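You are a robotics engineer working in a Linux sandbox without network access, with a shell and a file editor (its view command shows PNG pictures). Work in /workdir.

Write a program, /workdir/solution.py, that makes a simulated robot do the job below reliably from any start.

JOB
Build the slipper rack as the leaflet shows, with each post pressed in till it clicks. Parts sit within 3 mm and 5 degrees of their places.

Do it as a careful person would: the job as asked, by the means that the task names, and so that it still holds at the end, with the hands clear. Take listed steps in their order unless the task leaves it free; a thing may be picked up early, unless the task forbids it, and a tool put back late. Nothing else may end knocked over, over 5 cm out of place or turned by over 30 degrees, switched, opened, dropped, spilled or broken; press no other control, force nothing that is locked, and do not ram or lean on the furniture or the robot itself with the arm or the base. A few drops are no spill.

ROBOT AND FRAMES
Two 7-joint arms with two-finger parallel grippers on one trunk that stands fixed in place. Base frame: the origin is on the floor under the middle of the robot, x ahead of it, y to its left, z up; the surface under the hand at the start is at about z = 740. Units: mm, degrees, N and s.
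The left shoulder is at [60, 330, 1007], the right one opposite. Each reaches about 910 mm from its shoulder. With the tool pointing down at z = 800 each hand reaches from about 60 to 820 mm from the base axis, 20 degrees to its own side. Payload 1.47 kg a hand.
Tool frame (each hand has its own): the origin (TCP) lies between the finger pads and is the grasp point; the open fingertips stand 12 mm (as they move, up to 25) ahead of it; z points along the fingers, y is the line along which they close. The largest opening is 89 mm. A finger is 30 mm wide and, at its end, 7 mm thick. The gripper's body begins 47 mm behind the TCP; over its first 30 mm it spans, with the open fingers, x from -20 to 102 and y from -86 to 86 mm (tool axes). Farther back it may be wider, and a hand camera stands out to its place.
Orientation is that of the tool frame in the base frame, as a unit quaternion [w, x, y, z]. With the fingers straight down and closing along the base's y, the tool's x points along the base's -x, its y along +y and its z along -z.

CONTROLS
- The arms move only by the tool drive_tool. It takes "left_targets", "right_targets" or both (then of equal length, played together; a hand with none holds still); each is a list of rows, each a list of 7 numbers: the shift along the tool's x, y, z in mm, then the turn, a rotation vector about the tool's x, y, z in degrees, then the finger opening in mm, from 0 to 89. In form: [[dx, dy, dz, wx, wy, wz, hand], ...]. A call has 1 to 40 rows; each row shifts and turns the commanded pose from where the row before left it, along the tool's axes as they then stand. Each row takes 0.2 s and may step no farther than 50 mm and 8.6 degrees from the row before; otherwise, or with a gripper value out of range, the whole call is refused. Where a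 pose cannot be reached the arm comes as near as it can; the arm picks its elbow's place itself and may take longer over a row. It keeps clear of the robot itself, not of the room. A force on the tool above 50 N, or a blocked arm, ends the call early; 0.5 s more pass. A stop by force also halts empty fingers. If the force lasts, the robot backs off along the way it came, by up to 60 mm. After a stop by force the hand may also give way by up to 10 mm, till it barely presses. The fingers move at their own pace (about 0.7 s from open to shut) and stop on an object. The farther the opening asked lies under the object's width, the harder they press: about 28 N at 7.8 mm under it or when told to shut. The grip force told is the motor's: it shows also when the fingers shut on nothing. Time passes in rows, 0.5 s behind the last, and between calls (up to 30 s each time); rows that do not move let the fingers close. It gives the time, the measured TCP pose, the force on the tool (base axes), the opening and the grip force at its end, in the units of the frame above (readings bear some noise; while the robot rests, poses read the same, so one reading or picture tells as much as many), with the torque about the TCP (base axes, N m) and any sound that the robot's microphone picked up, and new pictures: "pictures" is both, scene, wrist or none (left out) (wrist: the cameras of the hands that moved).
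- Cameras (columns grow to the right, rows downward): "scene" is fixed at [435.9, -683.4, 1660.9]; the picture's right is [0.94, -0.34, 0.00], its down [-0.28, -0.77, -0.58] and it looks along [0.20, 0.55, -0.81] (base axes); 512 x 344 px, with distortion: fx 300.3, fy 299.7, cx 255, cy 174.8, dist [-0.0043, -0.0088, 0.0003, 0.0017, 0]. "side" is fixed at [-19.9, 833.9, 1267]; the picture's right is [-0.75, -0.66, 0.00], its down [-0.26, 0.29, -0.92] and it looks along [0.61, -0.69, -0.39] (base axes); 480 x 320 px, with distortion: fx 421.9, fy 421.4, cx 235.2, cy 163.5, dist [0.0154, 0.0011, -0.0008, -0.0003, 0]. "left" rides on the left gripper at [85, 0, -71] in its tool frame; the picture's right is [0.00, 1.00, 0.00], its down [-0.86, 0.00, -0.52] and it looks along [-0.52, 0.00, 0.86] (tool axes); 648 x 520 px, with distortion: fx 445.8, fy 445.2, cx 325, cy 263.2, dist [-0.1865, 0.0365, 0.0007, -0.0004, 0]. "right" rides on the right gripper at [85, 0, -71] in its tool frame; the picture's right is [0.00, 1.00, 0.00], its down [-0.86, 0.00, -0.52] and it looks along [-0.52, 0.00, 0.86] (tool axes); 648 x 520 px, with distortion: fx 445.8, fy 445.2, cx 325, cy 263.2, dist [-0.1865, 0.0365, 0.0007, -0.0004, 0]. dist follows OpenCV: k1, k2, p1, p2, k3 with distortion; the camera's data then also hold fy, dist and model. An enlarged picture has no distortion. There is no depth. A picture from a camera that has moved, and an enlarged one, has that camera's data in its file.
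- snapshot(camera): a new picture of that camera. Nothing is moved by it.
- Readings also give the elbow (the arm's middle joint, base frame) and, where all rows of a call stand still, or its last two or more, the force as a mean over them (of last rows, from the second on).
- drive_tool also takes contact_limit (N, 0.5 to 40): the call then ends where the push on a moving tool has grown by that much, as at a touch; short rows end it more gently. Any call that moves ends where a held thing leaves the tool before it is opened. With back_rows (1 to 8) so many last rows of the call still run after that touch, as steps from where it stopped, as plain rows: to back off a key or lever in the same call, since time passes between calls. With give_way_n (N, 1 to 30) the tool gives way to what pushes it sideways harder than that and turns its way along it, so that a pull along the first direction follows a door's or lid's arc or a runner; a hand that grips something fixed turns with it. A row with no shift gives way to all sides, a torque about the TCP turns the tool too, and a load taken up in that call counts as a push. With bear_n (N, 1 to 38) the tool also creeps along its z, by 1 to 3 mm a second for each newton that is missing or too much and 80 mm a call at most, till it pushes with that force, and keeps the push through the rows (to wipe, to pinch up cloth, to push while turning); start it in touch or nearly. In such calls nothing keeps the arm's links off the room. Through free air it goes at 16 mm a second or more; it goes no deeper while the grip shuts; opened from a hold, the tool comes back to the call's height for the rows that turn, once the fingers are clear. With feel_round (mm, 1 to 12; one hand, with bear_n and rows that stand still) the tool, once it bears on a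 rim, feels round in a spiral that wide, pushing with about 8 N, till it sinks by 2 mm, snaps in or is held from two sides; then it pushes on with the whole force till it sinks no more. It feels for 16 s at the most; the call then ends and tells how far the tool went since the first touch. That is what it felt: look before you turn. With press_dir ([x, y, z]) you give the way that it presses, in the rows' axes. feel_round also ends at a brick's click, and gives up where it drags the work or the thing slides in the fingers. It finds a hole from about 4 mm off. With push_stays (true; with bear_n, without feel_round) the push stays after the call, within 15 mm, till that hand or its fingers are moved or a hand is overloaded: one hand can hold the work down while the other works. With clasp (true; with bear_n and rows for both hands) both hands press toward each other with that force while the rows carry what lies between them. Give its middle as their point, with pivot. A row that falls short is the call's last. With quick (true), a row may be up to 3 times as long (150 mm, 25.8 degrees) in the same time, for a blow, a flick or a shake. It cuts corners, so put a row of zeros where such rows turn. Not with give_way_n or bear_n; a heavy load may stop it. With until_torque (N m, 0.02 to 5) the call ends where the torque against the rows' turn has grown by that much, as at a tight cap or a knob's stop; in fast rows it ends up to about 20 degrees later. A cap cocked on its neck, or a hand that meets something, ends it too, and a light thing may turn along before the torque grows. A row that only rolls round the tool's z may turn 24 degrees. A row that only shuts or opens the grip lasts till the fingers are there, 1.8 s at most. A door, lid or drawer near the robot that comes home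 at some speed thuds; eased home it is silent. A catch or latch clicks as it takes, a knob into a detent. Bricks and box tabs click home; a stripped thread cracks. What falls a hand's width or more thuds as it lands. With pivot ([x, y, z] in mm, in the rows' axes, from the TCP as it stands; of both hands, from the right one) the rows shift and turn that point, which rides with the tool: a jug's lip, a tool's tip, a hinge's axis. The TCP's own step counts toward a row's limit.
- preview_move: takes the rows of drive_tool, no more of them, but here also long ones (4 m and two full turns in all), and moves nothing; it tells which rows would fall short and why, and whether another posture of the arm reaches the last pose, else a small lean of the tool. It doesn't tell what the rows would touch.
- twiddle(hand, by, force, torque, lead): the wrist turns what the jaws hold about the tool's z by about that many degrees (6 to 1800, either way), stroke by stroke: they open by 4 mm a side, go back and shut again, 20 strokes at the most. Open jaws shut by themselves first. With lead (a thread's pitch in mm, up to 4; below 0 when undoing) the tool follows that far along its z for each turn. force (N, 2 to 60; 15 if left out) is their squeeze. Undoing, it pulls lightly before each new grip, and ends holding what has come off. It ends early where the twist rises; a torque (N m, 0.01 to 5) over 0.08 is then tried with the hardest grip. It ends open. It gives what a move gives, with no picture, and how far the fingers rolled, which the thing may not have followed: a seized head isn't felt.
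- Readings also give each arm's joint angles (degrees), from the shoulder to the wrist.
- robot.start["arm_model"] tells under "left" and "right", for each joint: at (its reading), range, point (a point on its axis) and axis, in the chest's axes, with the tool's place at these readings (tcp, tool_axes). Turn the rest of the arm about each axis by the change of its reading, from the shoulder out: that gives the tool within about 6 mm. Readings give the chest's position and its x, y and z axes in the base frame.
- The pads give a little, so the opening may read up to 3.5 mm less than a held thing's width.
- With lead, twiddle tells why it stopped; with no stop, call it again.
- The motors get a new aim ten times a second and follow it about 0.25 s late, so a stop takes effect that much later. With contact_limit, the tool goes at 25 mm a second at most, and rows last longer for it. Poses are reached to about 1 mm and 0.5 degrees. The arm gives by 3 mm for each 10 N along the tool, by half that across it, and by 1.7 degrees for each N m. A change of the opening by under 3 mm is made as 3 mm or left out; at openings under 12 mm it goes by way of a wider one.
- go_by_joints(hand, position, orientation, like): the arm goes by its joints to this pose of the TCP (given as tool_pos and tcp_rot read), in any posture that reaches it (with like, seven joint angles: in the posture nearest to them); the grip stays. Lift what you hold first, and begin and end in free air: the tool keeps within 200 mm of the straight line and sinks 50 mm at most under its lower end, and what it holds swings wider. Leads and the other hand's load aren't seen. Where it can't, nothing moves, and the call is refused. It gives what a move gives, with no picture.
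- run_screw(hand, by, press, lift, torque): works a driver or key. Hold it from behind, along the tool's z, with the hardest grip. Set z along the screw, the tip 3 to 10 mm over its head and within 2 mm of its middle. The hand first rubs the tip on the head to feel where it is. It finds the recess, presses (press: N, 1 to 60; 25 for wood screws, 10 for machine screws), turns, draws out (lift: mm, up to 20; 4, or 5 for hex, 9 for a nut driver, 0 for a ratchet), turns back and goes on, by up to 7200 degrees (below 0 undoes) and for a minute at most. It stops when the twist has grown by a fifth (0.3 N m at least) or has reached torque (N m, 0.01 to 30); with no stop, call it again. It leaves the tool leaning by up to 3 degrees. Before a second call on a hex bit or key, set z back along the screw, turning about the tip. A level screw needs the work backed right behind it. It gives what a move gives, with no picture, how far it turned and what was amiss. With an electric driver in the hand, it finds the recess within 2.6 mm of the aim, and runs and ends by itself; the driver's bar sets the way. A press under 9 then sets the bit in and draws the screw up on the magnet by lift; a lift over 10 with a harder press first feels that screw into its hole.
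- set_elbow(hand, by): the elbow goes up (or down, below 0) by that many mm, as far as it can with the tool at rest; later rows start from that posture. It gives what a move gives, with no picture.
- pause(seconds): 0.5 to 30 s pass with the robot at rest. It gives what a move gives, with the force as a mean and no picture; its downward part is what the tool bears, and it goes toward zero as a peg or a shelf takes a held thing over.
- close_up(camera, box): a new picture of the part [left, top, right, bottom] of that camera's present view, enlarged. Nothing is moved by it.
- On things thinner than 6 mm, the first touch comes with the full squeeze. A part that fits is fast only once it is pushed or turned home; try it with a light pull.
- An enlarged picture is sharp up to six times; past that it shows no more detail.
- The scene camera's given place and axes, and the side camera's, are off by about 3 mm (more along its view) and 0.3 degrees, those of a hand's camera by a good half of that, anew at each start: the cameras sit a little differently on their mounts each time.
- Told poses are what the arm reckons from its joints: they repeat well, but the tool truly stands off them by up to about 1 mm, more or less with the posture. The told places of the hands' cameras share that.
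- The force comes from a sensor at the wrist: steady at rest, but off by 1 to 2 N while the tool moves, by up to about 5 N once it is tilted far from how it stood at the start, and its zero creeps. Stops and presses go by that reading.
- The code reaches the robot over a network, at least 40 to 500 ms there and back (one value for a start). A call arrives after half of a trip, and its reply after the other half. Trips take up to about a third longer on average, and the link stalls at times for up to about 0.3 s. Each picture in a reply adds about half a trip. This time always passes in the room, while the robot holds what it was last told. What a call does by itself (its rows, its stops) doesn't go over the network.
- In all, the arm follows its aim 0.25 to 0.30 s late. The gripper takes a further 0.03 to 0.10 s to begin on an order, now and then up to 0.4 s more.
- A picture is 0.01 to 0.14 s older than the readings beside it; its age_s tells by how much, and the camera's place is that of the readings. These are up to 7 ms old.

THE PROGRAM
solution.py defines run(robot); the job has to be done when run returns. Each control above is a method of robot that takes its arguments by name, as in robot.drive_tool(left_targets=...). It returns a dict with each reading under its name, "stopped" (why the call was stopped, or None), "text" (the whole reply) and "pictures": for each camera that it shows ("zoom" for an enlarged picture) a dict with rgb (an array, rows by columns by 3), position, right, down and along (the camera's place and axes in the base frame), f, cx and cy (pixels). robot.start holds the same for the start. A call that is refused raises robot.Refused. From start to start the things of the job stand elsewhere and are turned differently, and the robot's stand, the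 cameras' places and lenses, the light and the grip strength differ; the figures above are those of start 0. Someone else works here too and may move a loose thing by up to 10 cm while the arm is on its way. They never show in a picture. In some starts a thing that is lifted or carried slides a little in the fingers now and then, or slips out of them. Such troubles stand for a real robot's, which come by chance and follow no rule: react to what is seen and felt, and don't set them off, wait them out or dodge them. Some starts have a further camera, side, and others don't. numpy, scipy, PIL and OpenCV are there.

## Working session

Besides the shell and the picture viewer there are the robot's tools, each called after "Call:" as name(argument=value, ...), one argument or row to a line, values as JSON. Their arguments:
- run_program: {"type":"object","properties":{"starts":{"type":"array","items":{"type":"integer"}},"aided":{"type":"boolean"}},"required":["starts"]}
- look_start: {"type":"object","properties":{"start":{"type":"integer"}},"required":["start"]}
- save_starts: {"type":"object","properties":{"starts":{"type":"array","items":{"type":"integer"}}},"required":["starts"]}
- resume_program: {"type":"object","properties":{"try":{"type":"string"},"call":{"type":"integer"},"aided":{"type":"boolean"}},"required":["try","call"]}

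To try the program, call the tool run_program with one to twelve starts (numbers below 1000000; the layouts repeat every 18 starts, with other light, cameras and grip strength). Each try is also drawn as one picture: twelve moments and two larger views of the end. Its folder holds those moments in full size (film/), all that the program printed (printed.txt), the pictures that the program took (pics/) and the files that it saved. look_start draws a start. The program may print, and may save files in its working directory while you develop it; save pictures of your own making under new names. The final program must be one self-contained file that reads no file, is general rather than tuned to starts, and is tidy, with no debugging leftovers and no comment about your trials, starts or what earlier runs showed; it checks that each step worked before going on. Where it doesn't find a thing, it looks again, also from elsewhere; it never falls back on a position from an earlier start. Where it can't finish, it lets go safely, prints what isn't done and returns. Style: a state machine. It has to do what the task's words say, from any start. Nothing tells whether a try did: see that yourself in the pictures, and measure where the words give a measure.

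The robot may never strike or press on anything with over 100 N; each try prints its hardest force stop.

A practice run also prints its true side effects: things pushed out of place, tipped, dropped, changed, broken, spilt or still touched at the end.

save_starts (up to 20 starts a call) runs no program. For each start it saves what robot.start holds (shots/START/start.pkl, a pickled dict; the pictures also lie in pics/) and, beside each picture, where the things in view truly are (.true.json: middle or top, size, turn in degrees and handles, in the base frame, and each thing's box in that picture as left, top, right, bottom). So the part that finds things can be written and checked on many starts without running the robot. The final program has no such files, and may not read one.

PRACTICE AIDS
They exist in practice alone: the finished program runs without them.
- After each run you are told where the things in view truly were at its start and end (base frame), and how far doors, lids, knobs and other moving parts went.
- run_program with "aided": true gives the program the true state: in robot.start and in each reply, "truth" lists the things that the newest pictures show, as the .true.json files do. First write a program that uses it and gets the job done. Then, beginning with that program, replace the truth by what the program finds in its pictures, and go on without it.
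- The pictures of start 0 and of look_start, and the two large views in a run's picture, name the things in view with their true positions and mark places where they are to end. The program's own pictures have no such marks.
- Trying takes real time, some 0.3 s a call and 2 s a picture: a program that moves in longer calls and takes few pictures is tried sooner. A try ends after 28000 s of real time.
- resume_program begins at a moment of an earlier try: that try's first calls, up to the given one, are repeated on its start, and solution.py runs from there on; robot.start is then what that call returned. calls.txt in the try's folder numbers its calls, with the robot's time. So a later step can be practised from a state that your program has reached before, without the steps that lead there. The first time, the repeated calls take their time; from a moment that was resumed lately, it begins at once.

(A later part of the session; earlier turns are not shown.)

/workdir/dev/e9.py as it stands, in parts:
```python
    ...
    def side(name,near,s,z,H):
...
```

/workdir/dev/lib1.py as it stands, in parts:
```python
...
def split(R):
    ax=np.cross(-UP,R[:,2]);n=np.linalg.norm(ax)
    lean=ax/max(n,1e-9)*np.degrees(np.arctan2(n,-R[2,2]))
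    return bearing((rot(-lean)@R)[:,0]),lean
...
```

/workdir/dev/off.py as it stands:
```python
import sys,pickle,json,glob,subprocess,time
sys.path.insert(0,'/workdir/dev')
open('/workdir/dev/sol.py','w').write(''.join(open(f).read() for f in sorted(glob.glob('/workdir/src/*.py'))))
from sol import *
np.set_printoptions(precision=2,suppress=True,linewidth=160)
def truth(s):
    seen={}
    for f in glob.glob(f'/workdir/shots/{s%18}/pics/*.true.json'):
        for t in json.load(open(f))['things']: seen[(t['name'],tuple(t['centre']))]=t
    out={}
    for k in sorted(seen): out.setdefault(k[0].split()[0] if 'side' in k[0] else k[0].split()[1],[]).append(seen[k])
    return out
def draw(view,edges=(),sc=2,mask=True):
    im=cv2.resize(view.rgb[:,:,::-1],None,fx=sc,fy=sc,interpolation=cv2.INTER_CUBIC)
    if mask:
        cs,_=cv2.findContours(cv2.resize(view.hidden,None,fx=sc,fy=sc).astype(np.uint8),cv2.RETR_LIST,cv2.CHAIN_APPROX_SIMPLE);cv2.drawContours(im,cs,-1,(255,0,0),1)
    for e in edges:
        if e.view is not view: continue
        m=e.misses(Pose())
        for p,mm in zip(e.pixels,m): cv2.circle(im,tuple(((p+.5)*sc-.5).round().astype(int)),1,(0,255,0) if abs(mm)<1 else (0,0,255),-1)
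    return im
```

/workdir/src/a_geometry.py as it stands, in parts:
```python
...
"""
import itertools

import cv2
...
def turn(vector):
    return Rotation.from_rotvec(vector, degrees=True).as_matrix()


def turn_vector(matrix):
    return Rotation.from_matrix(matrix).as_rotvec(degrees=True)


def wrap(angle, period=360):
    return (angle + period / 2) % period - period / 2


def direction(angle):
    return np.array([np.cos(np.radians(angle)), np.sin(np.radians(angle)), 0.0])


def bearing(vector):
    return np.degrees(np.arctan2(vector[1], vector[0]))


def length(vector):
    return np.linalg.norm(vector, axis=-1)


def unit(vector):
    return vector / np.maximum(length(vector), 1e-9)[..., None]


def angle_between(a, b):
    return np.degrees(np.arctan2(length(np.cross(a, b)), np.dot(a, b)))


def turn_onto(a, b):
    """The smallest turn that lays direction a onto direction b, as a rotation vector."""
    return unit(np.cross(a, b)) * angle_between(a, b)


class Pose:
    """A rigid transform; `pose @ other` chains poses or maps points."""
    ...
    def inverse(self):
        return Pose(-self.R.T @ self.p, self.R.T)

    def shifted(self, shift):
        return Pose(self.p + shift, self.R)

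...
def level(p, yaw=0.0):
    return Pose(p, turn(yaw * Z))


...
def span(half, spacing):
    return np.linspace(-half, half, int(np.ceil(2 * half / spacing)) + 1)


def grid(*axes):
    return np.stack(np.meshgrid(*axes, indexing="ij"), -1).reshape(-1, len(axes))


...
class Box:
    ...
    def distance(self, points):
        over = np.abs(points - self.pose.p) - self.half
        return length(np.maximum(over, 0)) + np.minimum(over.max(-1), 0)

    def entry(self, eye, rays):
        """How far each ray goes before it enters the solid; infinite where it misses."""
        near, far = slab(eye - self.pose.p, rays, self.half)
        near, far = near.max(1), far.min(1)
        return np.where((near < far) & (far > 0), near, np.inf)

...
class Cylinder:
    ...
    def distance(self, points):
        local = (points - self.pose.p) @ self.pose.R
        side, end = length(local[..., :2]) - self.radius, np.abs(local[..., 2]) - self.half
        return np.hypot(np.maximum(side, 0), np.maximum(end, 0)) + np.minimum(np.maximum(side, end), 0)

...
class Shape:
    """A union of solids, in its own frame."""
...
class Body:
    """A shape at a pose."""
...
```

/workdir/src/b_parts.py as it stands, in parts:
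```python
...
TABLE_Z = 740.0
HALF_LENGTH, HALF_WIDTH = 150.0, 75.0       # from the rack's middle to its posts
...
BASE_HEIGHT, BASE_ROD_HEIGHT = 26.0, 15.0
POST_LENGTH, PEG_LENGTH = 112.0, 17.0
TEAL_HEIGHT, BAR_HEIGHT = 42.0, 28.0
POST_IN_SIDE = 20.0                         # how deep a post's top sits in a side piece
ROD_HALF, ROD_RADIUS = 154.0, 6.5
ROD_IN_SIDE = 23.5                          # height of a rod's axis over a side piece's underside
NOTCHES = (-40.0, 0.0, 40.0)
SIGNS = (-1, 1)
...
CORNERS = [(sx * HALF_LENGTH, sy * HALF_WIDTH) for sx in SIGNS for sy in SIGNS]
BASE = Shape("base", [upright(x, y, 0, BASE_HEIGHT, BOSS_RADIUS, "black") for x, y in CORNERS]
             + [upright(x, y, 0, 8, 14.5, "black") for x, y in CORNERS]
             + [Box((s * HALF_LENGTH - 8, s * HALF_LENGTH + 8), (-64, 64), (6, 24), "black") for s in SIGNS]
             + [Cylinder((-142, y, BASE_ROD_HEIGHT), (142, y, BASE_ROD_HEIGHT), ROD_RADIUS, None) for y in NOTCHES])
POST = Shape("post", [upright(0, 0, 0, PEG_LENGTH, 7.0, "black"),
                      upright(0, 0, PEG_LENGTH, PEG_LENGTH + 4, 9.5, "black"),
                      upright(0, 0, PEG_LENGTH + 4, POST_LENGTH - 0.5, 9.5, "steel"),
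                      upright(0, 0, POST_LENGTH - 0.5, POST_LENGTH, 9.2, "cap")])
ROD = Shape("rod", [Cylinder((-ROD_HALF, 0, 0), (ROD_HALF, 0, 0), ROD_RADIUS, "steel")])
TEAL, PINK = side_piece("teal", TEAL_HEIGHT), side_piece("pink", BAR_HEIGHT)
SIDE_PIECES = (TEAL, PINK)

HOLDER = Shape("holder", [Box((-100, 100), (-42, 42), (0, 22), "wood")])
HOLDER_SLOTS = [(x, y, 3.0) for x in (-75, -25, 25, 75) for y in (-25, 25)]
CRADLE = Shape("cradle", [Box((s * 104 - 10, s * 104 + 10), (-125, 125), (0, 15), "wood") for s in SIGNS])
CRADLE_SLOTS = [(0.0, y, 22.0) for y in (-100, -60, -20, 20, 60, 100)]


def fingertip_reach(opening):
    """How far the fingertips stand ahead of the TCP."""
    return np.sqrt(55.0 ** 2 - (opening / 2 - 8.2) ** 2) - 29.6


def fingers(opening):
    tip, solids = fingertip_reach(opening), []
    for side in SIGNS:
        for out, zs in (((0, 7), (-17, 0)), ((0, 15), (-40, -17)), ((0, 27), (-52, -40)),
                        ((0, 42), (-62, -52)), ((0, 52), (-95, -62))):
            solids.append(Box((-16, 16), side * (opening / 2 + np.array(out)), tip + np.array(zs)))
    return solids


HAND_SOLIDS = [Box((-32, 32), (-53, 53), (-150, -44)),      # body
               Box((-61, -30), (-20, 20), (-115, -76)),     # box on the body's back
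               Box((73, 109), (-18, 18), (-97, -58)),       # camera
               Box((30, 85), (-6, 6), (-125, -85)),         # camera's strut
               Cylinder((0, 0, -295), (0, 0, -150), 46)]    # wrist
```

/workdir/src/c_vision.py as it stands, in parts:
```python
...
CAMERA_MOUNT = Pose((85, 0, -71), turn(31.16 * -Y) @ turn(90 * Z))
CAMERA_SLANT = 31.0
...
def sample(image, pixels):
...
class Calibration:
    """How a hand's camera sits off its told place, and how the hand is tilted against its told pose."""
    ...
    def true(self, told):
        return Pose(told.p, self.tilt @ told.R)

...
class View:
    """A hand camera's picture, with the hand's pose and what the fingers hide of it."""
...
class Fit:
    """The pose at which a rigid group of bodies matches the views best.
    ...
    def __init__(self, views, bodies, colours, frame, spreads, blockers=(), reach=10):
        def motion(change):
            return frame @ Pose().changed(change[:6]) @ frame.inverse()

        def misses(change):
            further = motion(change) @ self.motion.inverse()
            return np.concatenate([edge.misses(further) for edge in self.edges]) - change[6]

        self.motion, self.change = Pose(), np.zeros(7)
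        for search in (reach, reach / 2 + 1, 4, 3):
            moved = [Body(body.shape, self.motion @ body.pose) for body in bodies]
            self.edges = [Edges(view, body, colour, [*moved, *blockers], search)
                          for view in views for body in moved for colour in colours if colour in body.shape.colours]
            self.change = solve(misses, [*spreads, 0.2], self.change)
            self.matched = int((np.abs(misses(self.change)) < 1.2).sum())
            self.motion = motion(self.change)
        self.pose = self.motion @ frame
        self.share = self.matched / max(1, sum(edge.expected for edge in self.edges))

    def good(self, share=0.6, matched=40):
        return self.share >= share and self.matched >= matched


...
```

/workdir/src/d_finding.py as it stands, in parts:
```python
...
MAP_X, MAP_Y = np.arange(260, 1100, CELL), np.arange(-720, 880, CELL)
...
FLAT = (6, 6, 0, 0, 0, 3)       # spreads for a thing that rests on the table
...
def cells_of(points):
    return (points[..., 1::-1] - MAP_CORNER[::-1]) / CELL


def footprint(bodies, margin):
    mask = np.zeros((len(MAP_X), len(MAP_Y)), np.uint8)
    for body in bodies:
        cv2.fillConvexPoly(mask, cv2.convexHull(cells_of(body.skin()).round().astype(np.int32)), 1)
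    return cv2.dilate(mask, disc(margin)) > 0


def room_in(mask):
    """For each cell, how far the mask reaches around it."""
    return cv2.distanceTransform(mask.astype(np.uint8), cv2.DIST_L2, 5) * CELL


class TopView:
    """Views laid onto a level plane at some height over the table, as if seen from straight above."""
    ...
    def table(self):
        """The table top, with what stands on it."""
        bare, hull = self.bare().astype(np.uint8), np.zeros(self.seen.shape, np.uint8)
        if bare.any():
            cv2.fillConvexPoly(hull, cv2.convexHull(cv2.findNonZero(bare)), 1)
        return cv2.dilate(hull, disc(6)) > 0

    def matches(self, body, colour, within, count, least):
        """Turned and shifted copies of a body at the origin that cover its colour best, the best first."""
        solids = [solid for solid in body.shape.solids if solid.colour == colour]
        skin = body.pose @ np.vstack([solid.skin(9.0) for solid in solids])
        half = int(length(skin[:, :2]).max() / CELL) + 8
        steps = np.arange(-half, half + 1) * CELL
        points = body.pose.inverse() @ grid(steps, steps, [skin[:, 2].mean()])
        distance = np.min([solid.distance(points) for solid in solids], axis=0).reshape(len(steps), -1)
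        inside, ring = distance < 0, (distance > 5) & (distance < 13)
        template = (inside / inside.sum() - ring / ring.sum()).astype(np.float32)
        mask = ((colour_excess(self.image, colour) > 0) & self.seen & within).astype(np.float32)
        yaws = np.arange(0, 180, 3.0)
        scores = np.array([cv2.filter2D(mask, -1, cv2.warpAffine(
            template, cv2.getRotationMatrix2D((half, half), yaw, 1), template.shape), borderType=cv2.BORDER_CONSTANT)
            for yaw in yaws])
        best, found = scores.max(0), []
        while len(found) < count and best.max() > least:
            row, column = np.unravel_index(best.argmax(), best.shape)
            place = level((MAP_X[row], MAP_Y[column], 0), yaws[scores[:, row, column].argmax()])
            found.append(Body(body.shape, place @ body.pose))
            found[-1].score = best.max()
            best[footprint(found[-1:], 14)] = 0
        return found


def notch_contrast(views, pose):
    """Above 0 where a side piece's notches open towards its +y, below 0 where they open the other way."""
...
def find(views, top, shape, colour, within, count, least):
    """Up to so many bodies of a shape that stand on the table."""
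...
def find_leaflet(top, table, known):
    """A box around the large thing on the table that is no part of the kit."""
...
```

View /workdir/v/a.png

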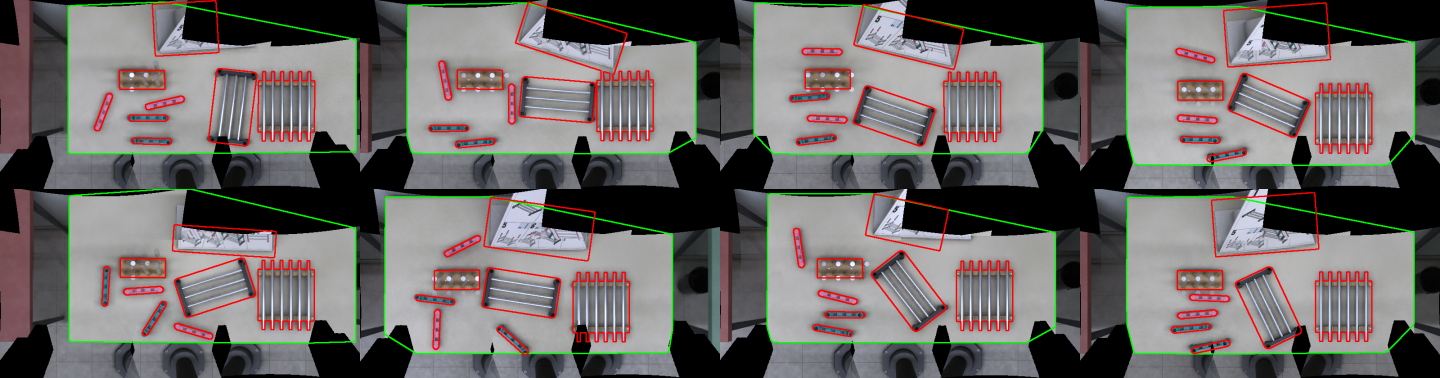

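```bash
cd /workdir; python - <<'E'
p='src/b_parts.py';s=open(p).read()
a=s.index('HOLDER = Shape');b=s.index('def fingertip_reach')
s=s[:a]+'''HOLDER = Shape("holder", [Box((-100, 100), (-42, 42), (0, 22), "wood")])
HOLDER_SLOTS = [(x, y, 3.0) for x in (-75, -25, 25, 75) for y in (-25, 25)]
CRADLE = Shape("cradle", [Box((s * 104 - 10, s * 104 + 10), (-125, 125), (0, 15)) for s in SIGNS])
CRADLE_SLOTS = [(0.0, y, 22.0) for y in (-100, -60, -20, 20, 60, 100)]
ROD_ROW = Shape("rods", [Cylinder((-ROD_HALF, y, z), (ROD_HALF, y, z), ROD_RADIUS, "steel")
                         for _, y, z in CRADLE_SLOTS])

# For each part: the point that the fingers close on, how far before it the TCP stands, and its width there.
GRIPS = {BASE: ((0, 0, BASE_ROD_HEIGHT), 13, 13), POST: ((0, 0, POST_LENGTH - 22), 9, 19), ROD: ((0, 0, 0), 8, 13),
         TEAL: ((0, 0, 16), 12, 16), PINK: ((0, 0, 16), 12, 16)}
TOPS = {POST: POST_LENGTH, ROD: ROD_RADIUS, TEAL: BAR_HEIGHT, PINK: BAR_HEIGHT}
DEPTHS = {POST: PEG_LENGTH, ROD: BAR_HEIGHT - ROD_IN_SIDE + ROD_RADIUS, TEAL: POST_IN_SIDE, PINK: POST_IN_SIDE}


def tier(socket_top, side):
    """Three of the leaflet's steps: posts, side pieces and rods, each with its place in the base's frame."""
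    foot = socket_top - PEG_LENGTH
    deck = foot + POST_LENGTH - POST_IN_SIDE
    return [[Body(POST, Pose((x, y, foot))) for x, y in CORNERS],
            [Body(side, level((s * HALF_LENGTH, 0, deck), s * 90)) for s in SIGNS],
            [Body(ROD, Pose((0, y, deck + ROD_IN_SIDE))) for y in NOTCHES]]


LOWER_TIER = tier(BASE_HEIGHT, TEAL)
STEPS = LOWER_TIER + tier(LOWER_TIER[1][0].pose.p[2] + TEAL_HEIGHT, PINK)
PLACES = [place for step in STEPS for place in step]


'''+s[b:]
a=s.index('HAND_SOLIDS')
s=s[:a]+'''@functools.lru_cache(maxsize=None)
def hand_shape(opening):
    return Shape("hand", fingers(opening) + [
        Box((-32, 32), (-53, 53), (-150, -44)),         # body
        Box((-61, -30), (-20, 20), (-115, -76)),        # box on the body's back
        Box((73, 109), (-18, 18), (-97, -58)),          # camera
        Box((30, 85), (-6, 6), (-125, -85)),            # camera's strut
        Cylinder((0, 0, -295), (0, 0, -150), 46)])      # wrist


'''
open(p,'w').write(s)
p='src/a_geometry.py';s=open(p).read()
s=s.replace('import itertools\n','import functools\nimport itertools\n')
s=s.replace('''    def entry(self, eye, rays):
        return self.shape.entry(self.pose.inverse()''','''    def moved(self, motion):
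        return Body(self.shape, motion @ self.pose)

    def entry(self, eye, rays):
        return self.shape.entry(self.pose.inverse()''')
s=s.rstrip()+'''


def skins(bodies):
    return np.vstack([np.zeros((0, 3)), *(body.skin() for body in bodies)])


'''
open(p,'w').write(s)
p='src/c_vision.py';s=open(p).read()
s=s.replace("moved = [Body(body.shape, self.motion @ body.pose) for body in bodies]","moved = [body.moved(self.motion) for body in bodies]")
open(p,'w').write(s)
p='src/d_finding.py';s=open(p).read()
s=s.replace("found.append(Body(body.shape, place @ body.pose))\n            found[-1].score = best.max()\n","found.append(body.moved(place))\n")
open(p,'w').write(s)
E
cat > src/e_arm.py <<'E'
# ---------------------------------------------------------------------------------------------
# The arms
# ---------------------------------------------------------------------------------------------

TOOL_LENGTH, WRIST_OFFSET, ARM_LENGTH = 247.0, 76.0, 648.0
MOST_TWIST = 145.0      # of the hand, from the heading at which its camera is farthest from the shoulder
OPEN, SHUT = 89.0, 0.0
ROWS_IN_CALL = 40


class Trouble(Exception):
    """A step did not go as it should."""


class Dropped(Trouble):
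    """The held part has left the fingers."""


def hand_frame(heading, pitch=0.0, roll=0.0):
    """Fingers down, camera towards the heading; with pitch, the fingers point towards the heading too."""
    return turn(heading * Z) @ turn(-pitch * Y) @ turn(roll * X) @ np.diag([1.0, -1.0, -1.0])


def heading_and_lean(frame):
    lean = turn_onto(-Z, frame[:, 2])
    return bearing((turn(-lean) @ frame)[:, 0]), lean


def backed_off(pose, distance):
    return pose @ Pose((0, 0, -distance))


def eye_at(point, heading=0.0):
    """The hand's pose at which its camera looks straight down from a point."""
    frame = hand_frame(heading, CAMERA_SLANT)
    return Pose(point - frame @ CAMERA_MOUNT.p, frame)


class Arm:
    def __init__(self, robot, side):
        self.robot, self.side = robot, side
        self.sign = 1 if side == "left" else -1
        self.shoulder = np.array([60.0, 330.0 * self.sign, 1007.0])
        self.calibration = Calibration()
        self.grip = OPEN        # the opening asked for
        self.held = None        # the held part, in the tool's frame
        self.clicked = False
        self.read(robot.start)

    # What the arm can reach

    def wrist(self, points, axes):
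        flange = points - TOOL_LENGTH * axes
        back = self.shoulder - flange
        return flange + WRIST_OFFSET * unit(back - axes * (back * axes).sum(-1, keepdims=True))

    def slack(self, points, axes):
        """How much farther the arm could stretch with the TCP at these points and the fingers along these axes."""
        return ARM_LENGTH - length(self.wrist(points, axes) - self.shoulder)

    def outward(self, point):
        return bearing(point - self.shoulder)

    def twist(self, pose):
        return wrap(heading_and_lean(pose.R)[0] - self.outward(backed_off(pose, TOOL_LENGTH / 2).p))

    def strain(self, pose):
        """How awkward it is to work at a pose and a little above it; infinite where it cannot be done."""
        slack, twist = self.slack(pose.p + np.outer([0, 40], Z), pose.R[:, 2]).min(), abs(self.twist(pose))
        if slack < 10 or twist > MOST_TWIST:
            return np.inf
        return max(0, 40 - slack) * 0.7 + max(0, twist - 100) * 0.2 + twist * 0.02 + angle_between(pose.R[:, 2], -Z)

    def within_reach(self, pose):
        inward = -direction(self.outward(pose.p))
        for pull in range(0, 400, 5):
            if self.slack(pose.p + pull * inward, pose.R[:, 2]) > 10:
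                break
        return pose.shifted(pull * inward)

    def clearance(self, pose, opening, obstacles, held=None):
        """The least gap between the arm at a pose, with what it holds, and the table or the obstacles' points."""
        hand, local = hand_shape(opening), pose.inverse() @ obstacles
        gaps = [40.0, (pose @ hand.skin)[:, 2].min() - TABLE_Z + 5]
        near = local[(np.abs(local - (25, 0, -130)) < (125, 135, 195)).all(1)]
        if len(near):
            gaps.append(hand.distance(near).min())
        wrist = self.wrist(pose.p, pose.R[:, 2])
        high = obstacles[obstacles[:, 2] > min(wrist[2], self.shoulder[2]) - 100]
        if len(high):
            elbow = (wrist + self.shoulder) / 2 + 60 * Z
            gaps.append(Cylinder(wrist, elbow, 1).distance(high).min() - 60)
        if held:
            skin = held.skin()
            near = local[((local > skin.min(0) - 30) & (local < skin.max(0) + 30)).all(1)]
            gaps.append((pose @ skin)[:, 2].min() - TABLE_Z + 5)
            if len(near):
                gaps.append(held.distance(near).min())
        return min(gaps)

    # Talking to the robot

    def read(self, reply):
        w, x, y, z = reply[f"{self.side}_tcp_rot"]
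        self.told = Pose(reply[f"{self.side}_tool_pos"], Rotation.from_quat([x, y, z, w]).as_matrix())
        self.force = np.array(reply[f"{self.side}_contact_force"], float)
        self.opening = reply[f"{self.side}_gripper_width"]
        self.wrist_angle = self.sign * reply[f"{self.side}_joint angles"][6]
        self.stopped = reply.get("stopped")
        heard = [line for line in reply.get("text", "").splitlines() if "heard" in line]
        self.clicked |= any("snap" in line or "click" in line for line in heard)

    @property
    def pose(self):
        return self.calibration.true(self.told)

    def call(self, steps, **options):
        rows = [[*map(float, step), self.grip] for step in steps]
        reply = self.robot.drive_tool(**{f"{self.side}_targets": rows}, **options)
        self.read(reply)
        if self.held and self.opening < GRIPS[self.held.shape][2] - 5:
            name, self.held = self.held.shape.name, None
            raise Dropped(f"the {name} slipped out of the fingers")
        return reply

    def rest(self, rows=2, **options):
        return self.call(np.zeros((rows, 6)), **options)

    def set_grip(self, opening):
        self.grip = float(opening)
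        self.rest(1)

    def look(self):
        view = View(self.rest(pictures="wrist")["pictures"][self.side], self.calibration, round(self.opening))
        self.told = view.told
        return view

    # Moving

    def trace(self, corners, step=32.0):
        """Poses along straight lines from the present pose, turning the way that keeps the wrist off its limit."""
        def state(pose, near):
            heading, lean = heading_and_lean(pose.R)
            twist = self.twist(pose)
            return np.r_[pose.p, lean, self.outward(pose.p) + wrap(heading - twist - self.outward(pose.p))
                         + near + wrap(twist - near)]

        poses, last = [], state(self.pose, self.wrist_angle)
        for index, corner in enumerate(corners):
            unturned = index == 0 and length(turn_vector(corner.R @ self.pose.R.T)) < 5
            new = state(corner, self.wrist_angle if unturned else 0)
            count = int(np.ceil(max(length(new[:3] - last[:3]) / step, length(new[3:] - last[3:]) / 7, 1e-6)))
            for now in np.linspace(last, new, count + 1)[1:]:
                poses.append(Pose(now[:3], turn(now[3:6]) @ hand_frame(now[6])))
            last = new
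        return poses

    def follow(self, poses, settle=0, **options):
        """Drives through the poses; tells whether nothing stopped it."""
        told = [self.told, *map(self.calibration.told, poses)]
        steps = [a.inverse() @ b for a, b in zip(told, told[1:])]
        steps = [np.r_[step.p, turn_vector(step.R)] for step in steps] + [np.zeros(6)] * settle
        for first in range(0, len(steps), ROWS_IN_CALL):
            self.call(steps[first:first + ROWS_IN_CALL], **options)
            if self.stopped:
                return False
        return True

    def slide(self, *corners, step=16.0):
        """Moves in straight lines through free air."""
        if not self.follow(self.trace(corners, step), settle=1):
            raise Trouble(f"the {self.side} hand was stopped on its way")

    def rise(self, height):
        self.slide(self.within_reach(self.pose.shifted(height * Z)))

    def feel(self, goal, limit, step=2.0):
        """Moves slowly to the goal, or until the push against the hand has grown by the limit."""
        return self.follow(self.trace([goal], step), contact_limit=limit)

    def travel(self, goal, bodies, opening=None):
        """Goes up, across and down to the goal, as low as keeps the arm well clear of the bodies."""
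        self.grip = self.grip if opening is None else float(opening)
        obstacles, width = skins(bodies), round(self.opening if self.held else max(self.opening, self.grip))

        def gap(poses):
            return min(self.clearance(pose, width, obstacles, self.held) for pose in poses)

        start, routes = self.pose, []
        at_ends = min(gap([start, goal]), 10) - 1
        for height in max(start.p[2], goal.p[2]) + np.array([0, 25, 50, 80, 110, 150, 200, 260, 330]):
            up, over = (self.within_reach(pose.shifted((height - pose.p[2]) * Z)) for pose in (start, goal))
            poses = self.trace([up, over, goal])
            across = [pose for pose in poses if pose.p[2] > height - 1]
            routes.append((min(gap(across) - 20, gap(poses) - at_ends), poses))
            if routes[-1][0] >= 0:
                break
        shortfall, poses = max(routes, key=lambda route: route[0])
        if shortfall < 0 and gap(poses) < min(at_ends, 2):
            raise Trouble(f"the {self.side} hand has no free way")
        if not self.follow(poses, settle=1):
            raise Trouble(f"the {self.side} hand was stopped on its way")
        for _ in range(2):
            if length(self.pose.p - goal.p) > 1.5 or length(turn_vector(self.pose.R @ goal.R.T)) > 0.6:
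                self.slide(goal)
        if length(self.pose.p - goal.p) > 8:
            raise Trouble(f"the {self.side} hand cannot get to its goal")

    def park(self, bodies):
        goal = Pose((330, 540 * self.sign, 1120), hand_frame(30 * self.sign))
        if length(self.pose.p - goal.p) > 20:
            self.travel(goal, bodies)


E
cat > src/f_planning.py <<'E'
# ---------------------------------------------------------------------------------------------
# Planning
# ---------------------------------------------------------------------------------------------

def open_for(shape):
    """The fingers' opening on the way to a part and away from it."""
    return {POST: 32, TEAL: 32, PINK: 32}.get(shape, 29)


def stands(part):
    return part.pose.R[2, 2] > 0.9


def clear_of_table(pose, opening):
    """The pose, backed off along the fingers as far as their tips need."""
    tips = pose @ grid([-15, 15], [-opening / 2 - 7, opening / 2 + 7], [fingertip_reach(opening)])
    return backed_off(pose, max(0, TABLE_Z + 2.5 - tips[:, 2].min()) / -pose.R[2, 2])


def grasps(part):
    """The hand's poses for taking a part, each with the pose that the part then has in the hand.

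    The fingers turn a long part about its length until it lies flat between them, so they may come at a roll.
    """
    point, depth, _ = GRIPS[part.shape]
    point, along = part.pose @ point, part.pose.R[:, 2 if part.shape is POST else 0]
    headings, pitches, rolls = bearing(along) + np.array([0, 180]), (0, 10, -10, 20), (0, 12, -12, 22, -22, 32, -32)
    if part.shape is POST and stands(part):
        headings, pitches, rolls = range(0, 360, 15), (0, 10, 20), (0,)
    elif part.shape is BASE:
        rolls = (0,)
    for heading, pitch, roll in itertools.product(headings, pitches, rolls):
        rolled = clear_of_table(backed_off(Pose(point, hand_frame(heading, pitch, roll)), depth), open_for(part.shape))
        square = backed_off(Pose(point, hand_frame(heading, pitch)), length(rolled.p - point))
        yield rolled, square.inverse() @ part.pose


def alike(shape, pose):
    """The poses in which a part looks the same as in this one."""
    step = {POST: 20, ROD: 180, BASE: 180}.get(shape, 360)
    return [pose @ level((0, 0, 0), yaw) for yaw in range(0, 360, step)]


class Move:
    """How an arm takes a part to a goal. With a place, the goal is given in the base's frame."""

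    def __init__(self, arm, part, grasp, hold, goal):
        self.arm, self.part, self.hold, self.goal = arm, part, hold, goal
        self.grasp = part.pose.inverse() @ grasp
        self.place = None
        self.tries = 0


def grasp_gap(arm, part, grasp, obstacles):
    return min(arm.clearance(backed_off(grasp, back), open_for(part.shape), obstacles) for back in (0, 25))


def can_take(arm, part, bodies):
    obstacles = skins(bodies)
    return any(arm.strain(grasp) < 28 and grasp_gap(arm, part, grasp, obstacles) > 5 for grasp, _ in grasps(part))


def plan_move(arm, part, goals, others):
    """The least awkward way to take a part to one of the goals without touching the others, or None."""
    before, after = skins([part, *others]), skins(others)
    options = []
    for grasp, hold in grasps(part):
        strain = arm.strain(grasp)
        if strain < np.inf:
            options.append((strain, grasp, hold))
    best, least = None, np.inf
    for strain, grasp, hold in sorted(options, key=lambda option: option[0]):
        if strain > least:
            break
        gap = grasp_gap(arm, part, grasp, before)
        if gap < 1.5:
            continue
        strain += 4 * max(0, 6 - gap)
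        releases = [(arm.strain(goal @ hold.inverse()), goal) for goal in goals]
        for more, goal in sorted(releases, key=lambda release: release[0]):
            if strain + more >= least:
                break
            if arm.clearance(goal @ hold.inverse(), open_for(part.shape), after) > 3:
                best, least = Move(arm, part, grasp, hold, goal), strain + more
    return best


def plan_press(arm, part, bodies):
    """The pose at which the shut fingertips just touch the top of a part."""
    top, obstacles = part.pose @ (0, 0, TOPS[part.shape]), skins(body for body in bodies if body is not part)
    headings = [heading_and_lean(arm.pose.R)[0]]
    if part.shape is POST:
        headings += list(arm.outward(top) + np.arange(-90, 91, 30))
    poses = []
    for heading, pitch in itertools.product(headings, (0, 10, 20, -10)):
        frame = hand_frame(heading, pitch)
        poses.append(Pose(top - frame @ (-15 * np.sign(pitch), 0, fingertip_reach(SHUT)), frame))
    for pose in sorted(poses, key=arm.strain):
        if arm.strain(pose) < np.inf and arm.clearance(pose.shifted(4 * Z), SHUT, obstacles) > 1:
            return pose
    raise Trouble(f"the top of the {part.shape.name} is out of reach")


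def room_at(room, points):
    return sample(room, cells_of(points))


def least_effort(arm, points, along, pitches):
    """How awkward it is to work at the points, with the fingers pitched outward along these directions."""
    outward = unit((points - arm.shoulder) * (1, 1, 0))
    along = outward if along is None else along * np.sign((along * outward).sum(-1, keepdims=True))
    efforts = []
    for pitch in np.radians(pitches):
        slack = arm.slack(points, np.sin(pitch) * along - np.cos(pitch) * Z)
        efforts.append(np.degrees(pitch) + np.maximum(0, 40 - slack) + 20 * np.maximum(0, 18 - slack))
    return np.min(efforts, axis=0)


def choose_site(left, right, table, base, fixed, loose):
    """A place for the base where the arms reach the whole rack and the fewest loose parts are in the way."""
    sites = np.vstack([[*base.pose.p[:2], base.pose.yaw], grid(np.arange(420, 700, 8), np.arange(-150, 350, 8),
                                                               np.arange(0, 180, 6))])
    along = np.c_[np.cos(np.radians(sites[:, 2])), np.sin(np.radians(sites[:, 2])), np.zeros(len(sites))]
    across = np.cross(Z, along)

    def at(x, y, height=0.0):
        return np.c_[sites[:, :2], np.full(len(sites), TABLE_Z + height)] + x * along + y * across

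    top = STEPS[-1][0].pose.p[2] + 50
    cost = sum(0.5 * least_effort(left, at(x, y, top - 15), None, (0, 10, 20)) for x, y in CORNERS)
    cost += sum(least_effort(left, at(s * HALF_LENGTH, 0, top), across, (0, 10)) for s in SIGNS)
    cost += sum(0.3 * least_effort(right, at(0, y, top), along, (0, 10, 20)) for y in NOTCHES)
    rim = np.stack([at(x, y) for x in span(HALF_LENGTH, 30) for y in span(HALF_WIDTH, 30)])
    cost += 20 * np.maximum(0, 32 - room_at(room_in(table), rim).min(0))
    room = room_at(room_in(~footprint(fixed, 0)), rim).min(0)
    cost += 20 * np.maximum(0, 38 - room) + 0.4 * np.maximum(0, 75 - room)
    for part in loose:
        room = room_at(room_in(~footprint([part], 0)), rim).min(0)
        cost += 14 * (room < 36) + 6 * (room < 70)
    cost[0] -= 8
    x, y, yaw = sites[np.argmin(cost)]
    return level((x, y, TABLE_Z), yaw)


def spare_spots(arm, table, taken):
    """Free spots for a side piece, lying across the arm so that it can be taken from either end."""
    free = room_in(table & ~footprint(taken, 0))
    spots = []
    for x, y, slant in grid(np.arange(380, 720, 15), np.arange(-100, 800, 15), [60, 75, 90, 105, 120]):
        middle = np.array([x, y, TABLE_Z])
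        if arm.slack(middle + 100 * Z, -Z) > 40:
            yaw = arm.outward(middle) + slant
            room = room_at(free, middle + np.outer([-80, -40, 0, 40, 80], direction(yaw))).min()
            if room > 28:
                spots.append((min(room, 80) - 0.2 * abs(slant - 90) - 0.02 * length(middle - arm.shoulder), middle, yaw))
    spots.sort(key=lambda spot: -spot[0])
    return [level(middle, yaw + half) for _, middle, yaw in spots[:4] for half in (0, 180)]


E
cat > src/g_builder.py <<'E'
# ---------------------------------------------------------------------------------------------
# The job, as a state machine: each state is a method that returns the next one
# ---------------------------------------------------------------------------------------------

SURVEY_EYES = {"right": [(610, -420, 1260), (610, -140, 1260)],
               "left": [(580, 170, 1260), (570, 530, 1260), (800, 420, 1200)]}
SURVEY_SHIFTS = [(0, 0, 0), (-70, 90, 0), (60, -90, -20)]
HOVER = 12.0            # of a part over its seat
MOST_PRESS = 43.0
MOST_TROUBLES = 30


class Builder:
    def __init__(self, robot):
        self.left, self.right = Arm(robot, "left"), Arm(robot, "right")
        self.table = None
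        self.base = None
        self.site = None        # where the base is to stand
        self.fixtures = []
        self.loose = []
        self.built = {}         # the part in each filled place
        self.calibrated = False
        self.move = None
        self.troubles = 0
        self.failed_surveys = 0

    def run(self):
        state = self.survey
        while state:
            try:
                state = state()
            except Trouble as trouble:
                state = self.recover(trouble)

    # What is where

    def rack(self):
        return [self.base, *self.built.values()] if self.base else []

    def bodies(self, without=None):
        return [body for body in (*self.fixtures, *self.loose, *self.rack()) if body is not without]

    def side_pieces(self):
        return [part for part in self.loose if part.shape in SIDE_PIECES]

    def shift_rack(self, motion):
        for body in self.rack():
            body.pose = motion @ body.pose

    def use(self, arm):
        """Gets the other arm out of the way."""
        (self.right if arm is self.left else self.left).park(self.bodies())
        return arm

    # States that prepare the work

    def survey(self):
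        """Looks over the whole table and finds the kit."""
        shift = SURVEY_SHIFTS[self.failed_surveys % len(SURVEY_SHIFTS)]
        views = []
        for arm in (self.right, self.left):
            self.use(arm)
            for eye in SURVEY_EYES[arm.side]:
                arm.travel(arm.within_reach(eye_at(np.add(eye, shift))), self.bodies(), OPEN)
                views.append(arm.look())
        try:
            self.take_stock(views)
        except Trouble:
            self.failed_surveys += 1
            raise
        return self.choose if self.built else self.arrange

    def take_stock(self, views):
        top = TopView(views, 18)
        self.table = top.table()

        def expect(shape, colour, count, least):
            found = find(views, top, shape, colour, self.table, count, least)
            if len(found) < count:
                raise Trouble(f"the {shape.name} is not to be seen")
            return found

        self.base, = expect(BASE, "black", 1, 0.6)
        holder, = expect(HOLDER, "wood", 1, 0.4)
        cradle = Body(CRADLE, expect(ROD_ROW, "steel", 1, 0.55)[0].pose)
        posts = [Body(POST, holder.pose @ Pose(slot)) for slot in HOLDER_SLOTS]
        rods = [Body(ROD, cradle.pose @ Pose(slot)) for slot in CRADLE_SLOTS]
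        self.loose = [*expect(TEAL, "teal", 2, 0.55), *expect(PINK, "pink", 2, 0.55), *posts, *rods]
        self.fixtures = [holder, cradle]
        self.fixtures += find_leaflet(top, self.table, self.bodies())

    def arrange(self):
        """Clears a site that both arms reach, and takes the base there."""
        if self.site is None:
            movable = [piece for piece in self.side_pieces() if can_take(self.left, piece, self.bodies())]
            fixed = [body for body in self.bodies(self.base) if body not in movable]
            self.site = choose_site(self.left, self.right, self.table, self.base, fixed, movable)
        base = Body(BASE, self.site)
        rack = [base, *(place.moved(self.site) for place in PLACES)]
        for piece in self.side_pieces():
            in_the_way = (footprint([piece], 14) & footprint([base], 0)).any()
            if in_the_way or can_take(self.left, piece, [piece]) and not can_take(self.left, piece, [piece, *rack]):
                self.move = self.plan_aside(piece)
                if self.move:
                    return self.locate
                if in_the_way:
                    self.site = None
                    raise Trouble(f"a {piece.shape.name} is in the base's way")
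        off = self.site.inverse() @ self.base.pose
        if length(off.p) > 14 or abs(wrap(off.yaw, 180)) > 5:
            self.move = plan_move(self.left, self.base, alike(BASE, self.site), self.bodies(self.base))
            self.move = self.move or plan_move(self.right, self.base, alike(BASE, self.site), self.bodies(self.base))
            if not self.move:
                raise Trouble("the base cannot be taken to its site")
            return self.locate
        return self.choose if self.calibrated else self.calibrate

    def plan_aside(self, piece):
        others = self.bodies(piece)
        taken = [*others, Body(Shape("site", [Box((-205, 205), (-130, 130), (0, 1))]), self.site)]
        spots = spare_spots(self.left, self.table, taken)
        return plan_move(self.left, piece, spots, others) if spots else None

    def calibrate(self):
        """Works out how the hands' cameras sit, from views of the base from all round."""
        middle = self.base.pose.p
        for arm in (self.left, self.right):
            self.use(arm)
            outward = arm.outward(middle)
            poses = [Pose(middle + 70 * direction(outward + twist) + height * Z, hand_frame(outward + twist))
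                     for twist, height in ((-100, 250), (0, 170), (100, 250))]
            poses += [eye_at(middle + height * Z, outward) for height in (300, 480)]
            views = []
            for pose in poses:
                arm.travel(arm.within_reach(pose), self.bodies(), OPEN)
                views.append(arm.look())
            calibration, share = calibrate(views, self.base.pose)
            if share < 0.6:
                raise Trouble("the base is not where it was")
            arm.calibration = calibration
        self.calibrated = True
        return self.survey

    def choose(self):
        """Picks the next place to fill, in the leaflet's order, and the part and the grasp for it."""
        places = next((step for step in STEPS if any(place not in self.built for place in step)), None)
        if places is None:
            return self.finish
        places = [place for place in places if place not in self.built]
        shape = places[0].shape
        arm = self.right if shape is ROD else self.left
        parts = sorted((part for part in self.loose if part.shape is shape), key=self.urgency)
        for part, place in itertools.product(parts, places):
            self.move = plan_move(arm, part, alike(shape, self.base.pose @ place.pose), self.bodies(part))
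            if self.move:
                self.move.place, self.move.goal = place, self.base.pose.inverse() @ self.move.goal
                return self.locate
        for part in parts if shape in SIDE_PIECES else ():
            self.move = self.plan_aside(part)
            if self.move:
                return self.locate
        raise Trouble(f"no {shape.name} can be taken to its place")

    def urgency(self, part):
        """Lowest for the parts that would hinder the next steps most."""
        hindered = [piece.pose.p for piece in self.loose if piece.shape is TEAL and part.shape is POST]
        return min([length(part.pose.p - self.base.pose.p) - 100, *(length(part.pose.p - p) for p in hindered)])

    # States that move one part

    def locate(self):
        """Measures the part from just above, with the hand turned as it will take it."""
        move, part = self.move, self.move.part
        arm = self.use(move.arm)
        grasp = part.pose @ move.grasp
        if part.shape is ROD:
            eye = self.over_rod_end(grasp, part.pose)
        else:
            eye = backed_off(grasp, {POST: 55, BASE: 150}.get(part.shape, 75))
        arm.travel(arm.within_reach(eye), self.bodies(), open_for(part.shape))
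        view = arm.look()
        colour = {POST: "cap", ROD: "steel", BASE: "black", TEAL: "teal", PINK: "pink"}[part.shape]
        spreads = {POST: (3, 3, 0, 0, 0, 0), ROD: (4, 3, 0, 0, 0, 0.3)}.get(part.shape, FLAT)
        fit = Fit([view], [part], [colour], part.pose, spreads, self.bodies(part), 22)
        if not fit.good(0.5, 25):
            raise Trouble(f"the {part.shape.name} is not where it was")
        part.pose = fit.pose
        if part.shape in SIDE_PIECES and notch_contrast([view], part.pose) < 0:
            part.pose = part.pose @ level((0, 0, 0), 180)
            return self.choose if move.place else self.arrange
        return self.grasp

    @staticmethod
    def over_rod_end(hand, rod):
        """The hand shifted to where its camera has a rod's nearer end in view."""
        end = rod.p - ROD_HALF * rod.R[:, 0] * np.sign(rod.R[:, 0] @ hand.R[:, 0])
        return Pose(end - hand.R @ (25, 0, 85), hand.R)

    def grasp(self):
        move, arm, part = self.move, self.move.arm, self.move.part
        grasp = part.pose @ move.grasp
        arm.travel(backed_off(grasp, 50), self.bodies())
        if not arm.feel(grasp, 8, 4.0) and length(arm.pose.p - grasp.p) > 3:
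            arm.slide(backed_off(arm.pose, 50))
            raise Trouble(f"the fingers met something on the way to the {part.shape.name}")
        arm.set_grip(SHUT)
        if abs(arm.opening - GRIPS[part.shape][2]) > 3.5:
            arm.set_grip(open_for(part.shape))
            arm.slide(backed_off(arm.pose, 50))
            raise Trouble(f"the fingers missed the {part.shape.name}")
        arm.held = Body(part.shape, move.hold)
        arm.slide(arm.pose.shifted(40 * Z), step=8.0)
        return self.align if move.place else self.set_down

    def set_down(self):
        """Stands the held part on the table."""
        move, arm, part = self.move, self.move.arm, self.move.part
        goal = move.goal @ move.hold.inverse()
        arm.travel(goal.shifted(55 * Z), self.bodies(part))
        arm.feel(goal.shifted(8 * Z), 7, 4.0)
        if not arm.stopped:
            arm.feel(goal.shifted(-3 * Z), 6, 1.5)
        if arm.pose.p[2] > goal.p[2] + 12:
            raise Trouble(f"something is under the {part.shape.name}")
        part.pose = move.goal
        self.let_go(arm)
        return self.choose if self.built else self.arrange

    def let_go(self, arm):
        opening, arm.held = open_for(arm.held.shape), None
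        arm.set_grip(opening)
        arm.rise(45)

    def align(self):
        """Measures the held part and its seat in one picture, from close beside the seat."""
        move, arm, shape = self.move, self.move.arm, self.move.part.shape
        seat = self.base.pose @ move.goal
        hand = seat @ arm.held.pose.inverse()
        if shape is ROD:
            eye = self.over_rod_end(hand, seat)
        else:
            aside = hand.R[:, 1] * np.sign(hand.R[:, 1] @ (self.base.pose.p - seat.p)) * (-34 if shape is POST else 45)
            eye = hand.shifted(aside + (DEPTHS[shape] + HOVER + 4) * Z)
        arm.travel(arm.within_reach(eye), self.bodies(move.part))
        view = arm.look()
        held = self.measure_held(arm, view)
        frame = Pose(seat.p, self.base.pose.R)
        fit = Fit([view], self.rack(), ["black", "teal", "pink", "cap"], frame, (4, 4, 0, 0, 0, 1.5), [held], 18)
        if not fit.good(0.5):
            raise Trouble("the rack is not where it was")
        self.shift_rack(fit.motion)
        return self.insert

    def measure_held(self, arm, view):
        held = arm.held.moved(view.tool)
        if held.shape is not ROD:
            colours = ["cap", "black"] if held.shape is POST else [held.shape.solids[0].colour]
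            fit = Fit([view], [held], colours, view.tool, (2, 0.5, 4, 0.2, 1, 0.2), reach=30)
            if fit.good(0.4):
                held = held.moved(fit.motion)
                arm.held = held.moved(view.tool.inverse())
        return held

    def insert(self):
        move, arm, shape = self.move, self.move.arm, self.move.part.shape
        seat = self.base.pose @ move.goal
        hand, depth = seat @ arm.held.pose.inverse(), DEPTHS[shape]
        over = hand.shifted((depth + HOVER) * Z)
        arm.slide(Pose(np.r_[over.p[:2], max(over.p[2], arm.pose.p[2])], over.R), over, step=16.0)
        arm.slide(hand.shifted((depth + 6) * Z), step=3.0)
        arm.clicked = False
        arm.follow(arm.trace([hand.shifted((depth + 4) * Z), hand.shifted(-2 * Z)], 2.0), contact_limit=6)
        if arm.pose.p[2] - hand.p[2] > depth - 7 and shape is not ROD:
            arm.slide(over)
            move.tries += 1
            if move.tries < 4:
                return self.align
            raise Trouble(f"the {shape.name} does not go in")
        move.part.pose = self.base.pose @ move.place.pose
        self.let_go(arm)
        return self.press

    def press(self):
        """Presses the part home with the shut fingertips, a post until it clicks, and feels how high it stands."""
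        move, arm, part = self.move, self.move.arm, self.move.part
        touch = plan_press(arm, part, self.bodies())
        arm.travel(touch.shifted(22 * Z), self.bodies(), SHUT)
        arm.slide(touch.shifted(12 * Z))
        unloaded = arm.force
        if arm.feel(touch.shifted(-6 * Z), 5, 1.5) and (arm.force - unloaded)[2] < 2:
            arm.rise(30)
            raise Trouble(f"the {part.shape.name} is not in its place")
        pushed = np.zeros(3)
        while part.shape is POST and not arm.clicked and pushed[2] > -36:
            load = arm.force - unloaded
            if load[2] > MOST_PRESS - 1.5:
                break
            push = np.r_[np.clip(0.15 * load[:2], -1, 1), -np.clip((MOST_PRESS - load[2]) / 3.3, 0.5, 2.5)]
            arm.call([np.r_[push @ arm.pose.R, 0, 0, 0], np.zeros(6)])
            pushed += push
        proud = arm.pose.p[2] - touch.p[2]
        arm.call([np.r_[(-pushed[2] * Z) @ arm.pose.R / 3, 0, 0, 0]] * 3)
        arm.rise(25)
        if not (arm.clicked if part.shape is POST else proud < 3):
            raise Trouble(f"the {part.shape.name} stands {proud:.0f} mm proud of its place")
        self.loose.remove(part)
        self.built[move.place] = part
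        return self.choose

    # Ends

    def recover(self, trouble):
        print(f"Trouble: {trouble}")
        return None

    def finish(self):
        for arm in (self.right, self.left):
            arm.park(self.bodies())
        print("The rack is built.")


def run(robot):
    Builder(robot).run()
E
cat > dev/devlog.py <<'E'
# ---- development logging ----
import pickle,re,time as _time,traceback
_LOG=open('log.txt','w');_V=[];_S={'t':0,'n':0,'state':''}
np.set_printoptions(precision=1,suppress=True,linewidth=200)
def log(*a): print(*a,file=_LOG,flush=True)
def _pp(P):
    h,l=heading_and_lean(P.R) if P.R[2,2]<0 else (P.yaw,turn_onto(Z,P.R[:,2]));return '%s h%.1f l%.1f'%(P.p,h,length(l))
_call=Arm.call
def call(self,steps,**k):
    _S['n']+=1
    r=self.robot.drive_tool
    class R:
        def drive_tool(_,**kk):
            rep=r(**kk);_S['t']=rep['t'];_S['rep']=rep;return rep
    real=self.robot;self.robot=R()
    try: return _call(self,steps,**k)
    finally:
        self.robot=real;rep=_S['rep']
        ex=[l[:70] for l in rep['text'].split('\n') if not l.startswith(('left_','right_','chest','t:','left joints','right joints')) and l.strip()]
        log('    #%d %s n%d'%(_S['n'],self.side[0],len(steps)),_pp(self.pose),'F',self.force,'w',self.opening,'j7 %d el %d'%(self.wrist_angle,rep[self.side+'_elbow'][2]),ex or '')
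Arm.call=call
_look=Arm.look
def look(self):
    v=_look(self);b=_S['B']
    _V.append(dict(state=_S['state'],side=self.side,pic=_S['rep']['pictures'][self.side],opening=round(self.opening),cal=(self.calibration.mount.p,self.calibration.mount.R,self.calibration.tilt),
        bodies=[(x.shape.name,x.pose.p,x.pose.R,x in b.rack(),b.move is not None and x is b.move.part) for x in b.bodies() if x.shape.name!='leaflet'],held=self.held and (self.held.shape.name,self.held.pose.p,self.held.pose.R),truth=_S['rep'].get('truth')))
    v.index=len(_V)-1;return v
Arm.look=look
_fit=Fit.__init__
def fit(self,views,bodies,colours,*a,**k):
    _fit(self,views,bodies,colours,*a,**k)
    log('   fit v%s %s %s'%([getattr(v,'index',None) for v in views],bodies[0].shape.name,'+'.join(colours)),self.change,'share %.2f n %d'%(self.share,self.matched),_pp(self.pose))
Fit.__init__=fit
_cal=calibrate
def calibrate(views,base):
    c,s=_cal(views,base);log('   cal',c.mount.p,turn_vector(CAMERA_MOUNT.R.T@c.mount.R)*10,turn_vector(c.tilt)*10,'share %.2f'%s);return c,s
def _wrap(name):
    f=getattr(Builder,name)
    def g(self,*a):
        _S['state']=name;_S['B']=self;m=self.move
        log('>',name,'t',_S['t'],'call',_S['n'],*(a or ()),*([m.part.shape.name,m.part.pose.p,'->',m.goal.p] if m and name in('locate',) else []))
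        return f(self,*a)
    setattr(Builder,name,g)
for _n in 'survey arrange calibrate choose locate grasp set_down align insert press recover finish search inspect give_up find_rack put_back'.split():
    if hasattr(Builder,_n): _wrap(_n)
_run=run
def run(robot):
    try: _run(robot)
    except Exception: log(traceback.format_exc());print('CRASH',traceback.format_exc()[-300:])
    finally: pickle.dump(_V,open('views.pkl','wb'))
E
cat > dev/t5.py <<'E'
from off import *
class Rob:
    start={s+k:v for s in('left','right') for k,v in(('_tcp_rot',[0,1,0,0]),('_tool_pos',[400,0,1100]),('_contact_force',[0,0,0]),('_gripper_width',89),('_joint angles',[0]*7))}
def world(s):
    T=truth(s);b=Builder(Rob());x0=T['rod'][0]['centre'][0];dy=round((min(r['centre'][1] for r in T['rod'])+394)/50)*50
    b.table=(MAP_X[:,None]>x0-218)&(MAP_Y[None]>dy-620)&(MAP_Y[None]<dy+680)&(MAP_X[:,None]<1090)
    t=T['base'][0];b.base=Body(BASE,level([*t['centre'][:2],740],t['yaw']))
    h=Body(HOLDER,level((x0+120,dy+345,740),90));c=Body(CRADLE,level((x0,dy-295,740)))
    b.fixtures=[h,c,Body(Shape('leaflet',[Box((0,200),(-210,210),(0,270))]),level((x0+225,dy-63,740)))]
    b.loose=[Body(S,level([*t['centre'][:2],740],t['yaw']-90)) for S,k in((TEAL,'teal'),(PINK,'pink')) for t in T[k]]+[Body(POST,h.pose@Pose(p)) for p in HOLDER_SLOTS]+[Body(ROD,c.pose@Pose(p)) for p in CRADLE_SLOTS]
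    b.calibrated=True;return b
if __name__=='__main__':
  ims=[]
  for s in map(int,sys.argv[1:] or range(18)):
    b=world(s);state=b.arrange;line='';t0=time.time();n=0
    try:
        while state!=b.finish and n<80:
            n+=1;state=state()
            if state==b.locate:
                m=b.move;g=m.part.pose@m.grasp;goal=b.base.pose@m.goal if m.place else m.goal;r=goal@m.hold.inverse()
                line+=' %s%s%d/%d'%('' if m.place else '*',m.part.shape.name[:2],m.arm.strain(g),m.arm.strain(r))
                m.part.pose=goal
                if m.place:
                    b.loose.remove(m.part);b.built[m.place]=m.part;m.arm.told=r;plan_press(m.arm,m.part,b.bodies())
                elif m.part is b.base: pass
                state=b.choose if b.built else b.arrange
                if len(b.built)==1 and m.place:
                    im=(footprint(b.bodies(),0)*120+b.table*100).astype(np.uint8)[::-1,::-1][100:];ims.append(cv2.resize(im,None,fx=.4,fy=.4,interpolation=cv2.INTER_AREA))
    except Trouble as e: line+=' TROUBLE '+str(e)
    print(s,b.site.p[:2],round(b.site.yaw),'%.0fs'%(time.time()-t0),line,flush=True)
  while len(ims)%3: ims.append(ims[0]*0)
  cv2.imwrite('v/a.png',np.vstack([np.hstack(ims[i:i+3]) for i in range(0,len(ims),3)]))
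E
timeout 550 python dev/t5.py
```

```text
Traceback (most recent call last):
  File "/workdir/dev/t5.py", line 30, in <module>
    print(s,b.site.p[:2],round(b.site.yaw),'%.0fs'%(time.time()-t0),line,flush=True)
            ^^^^^^^^
AttributeError: 'NoneType' object has no attribute 'p'
```

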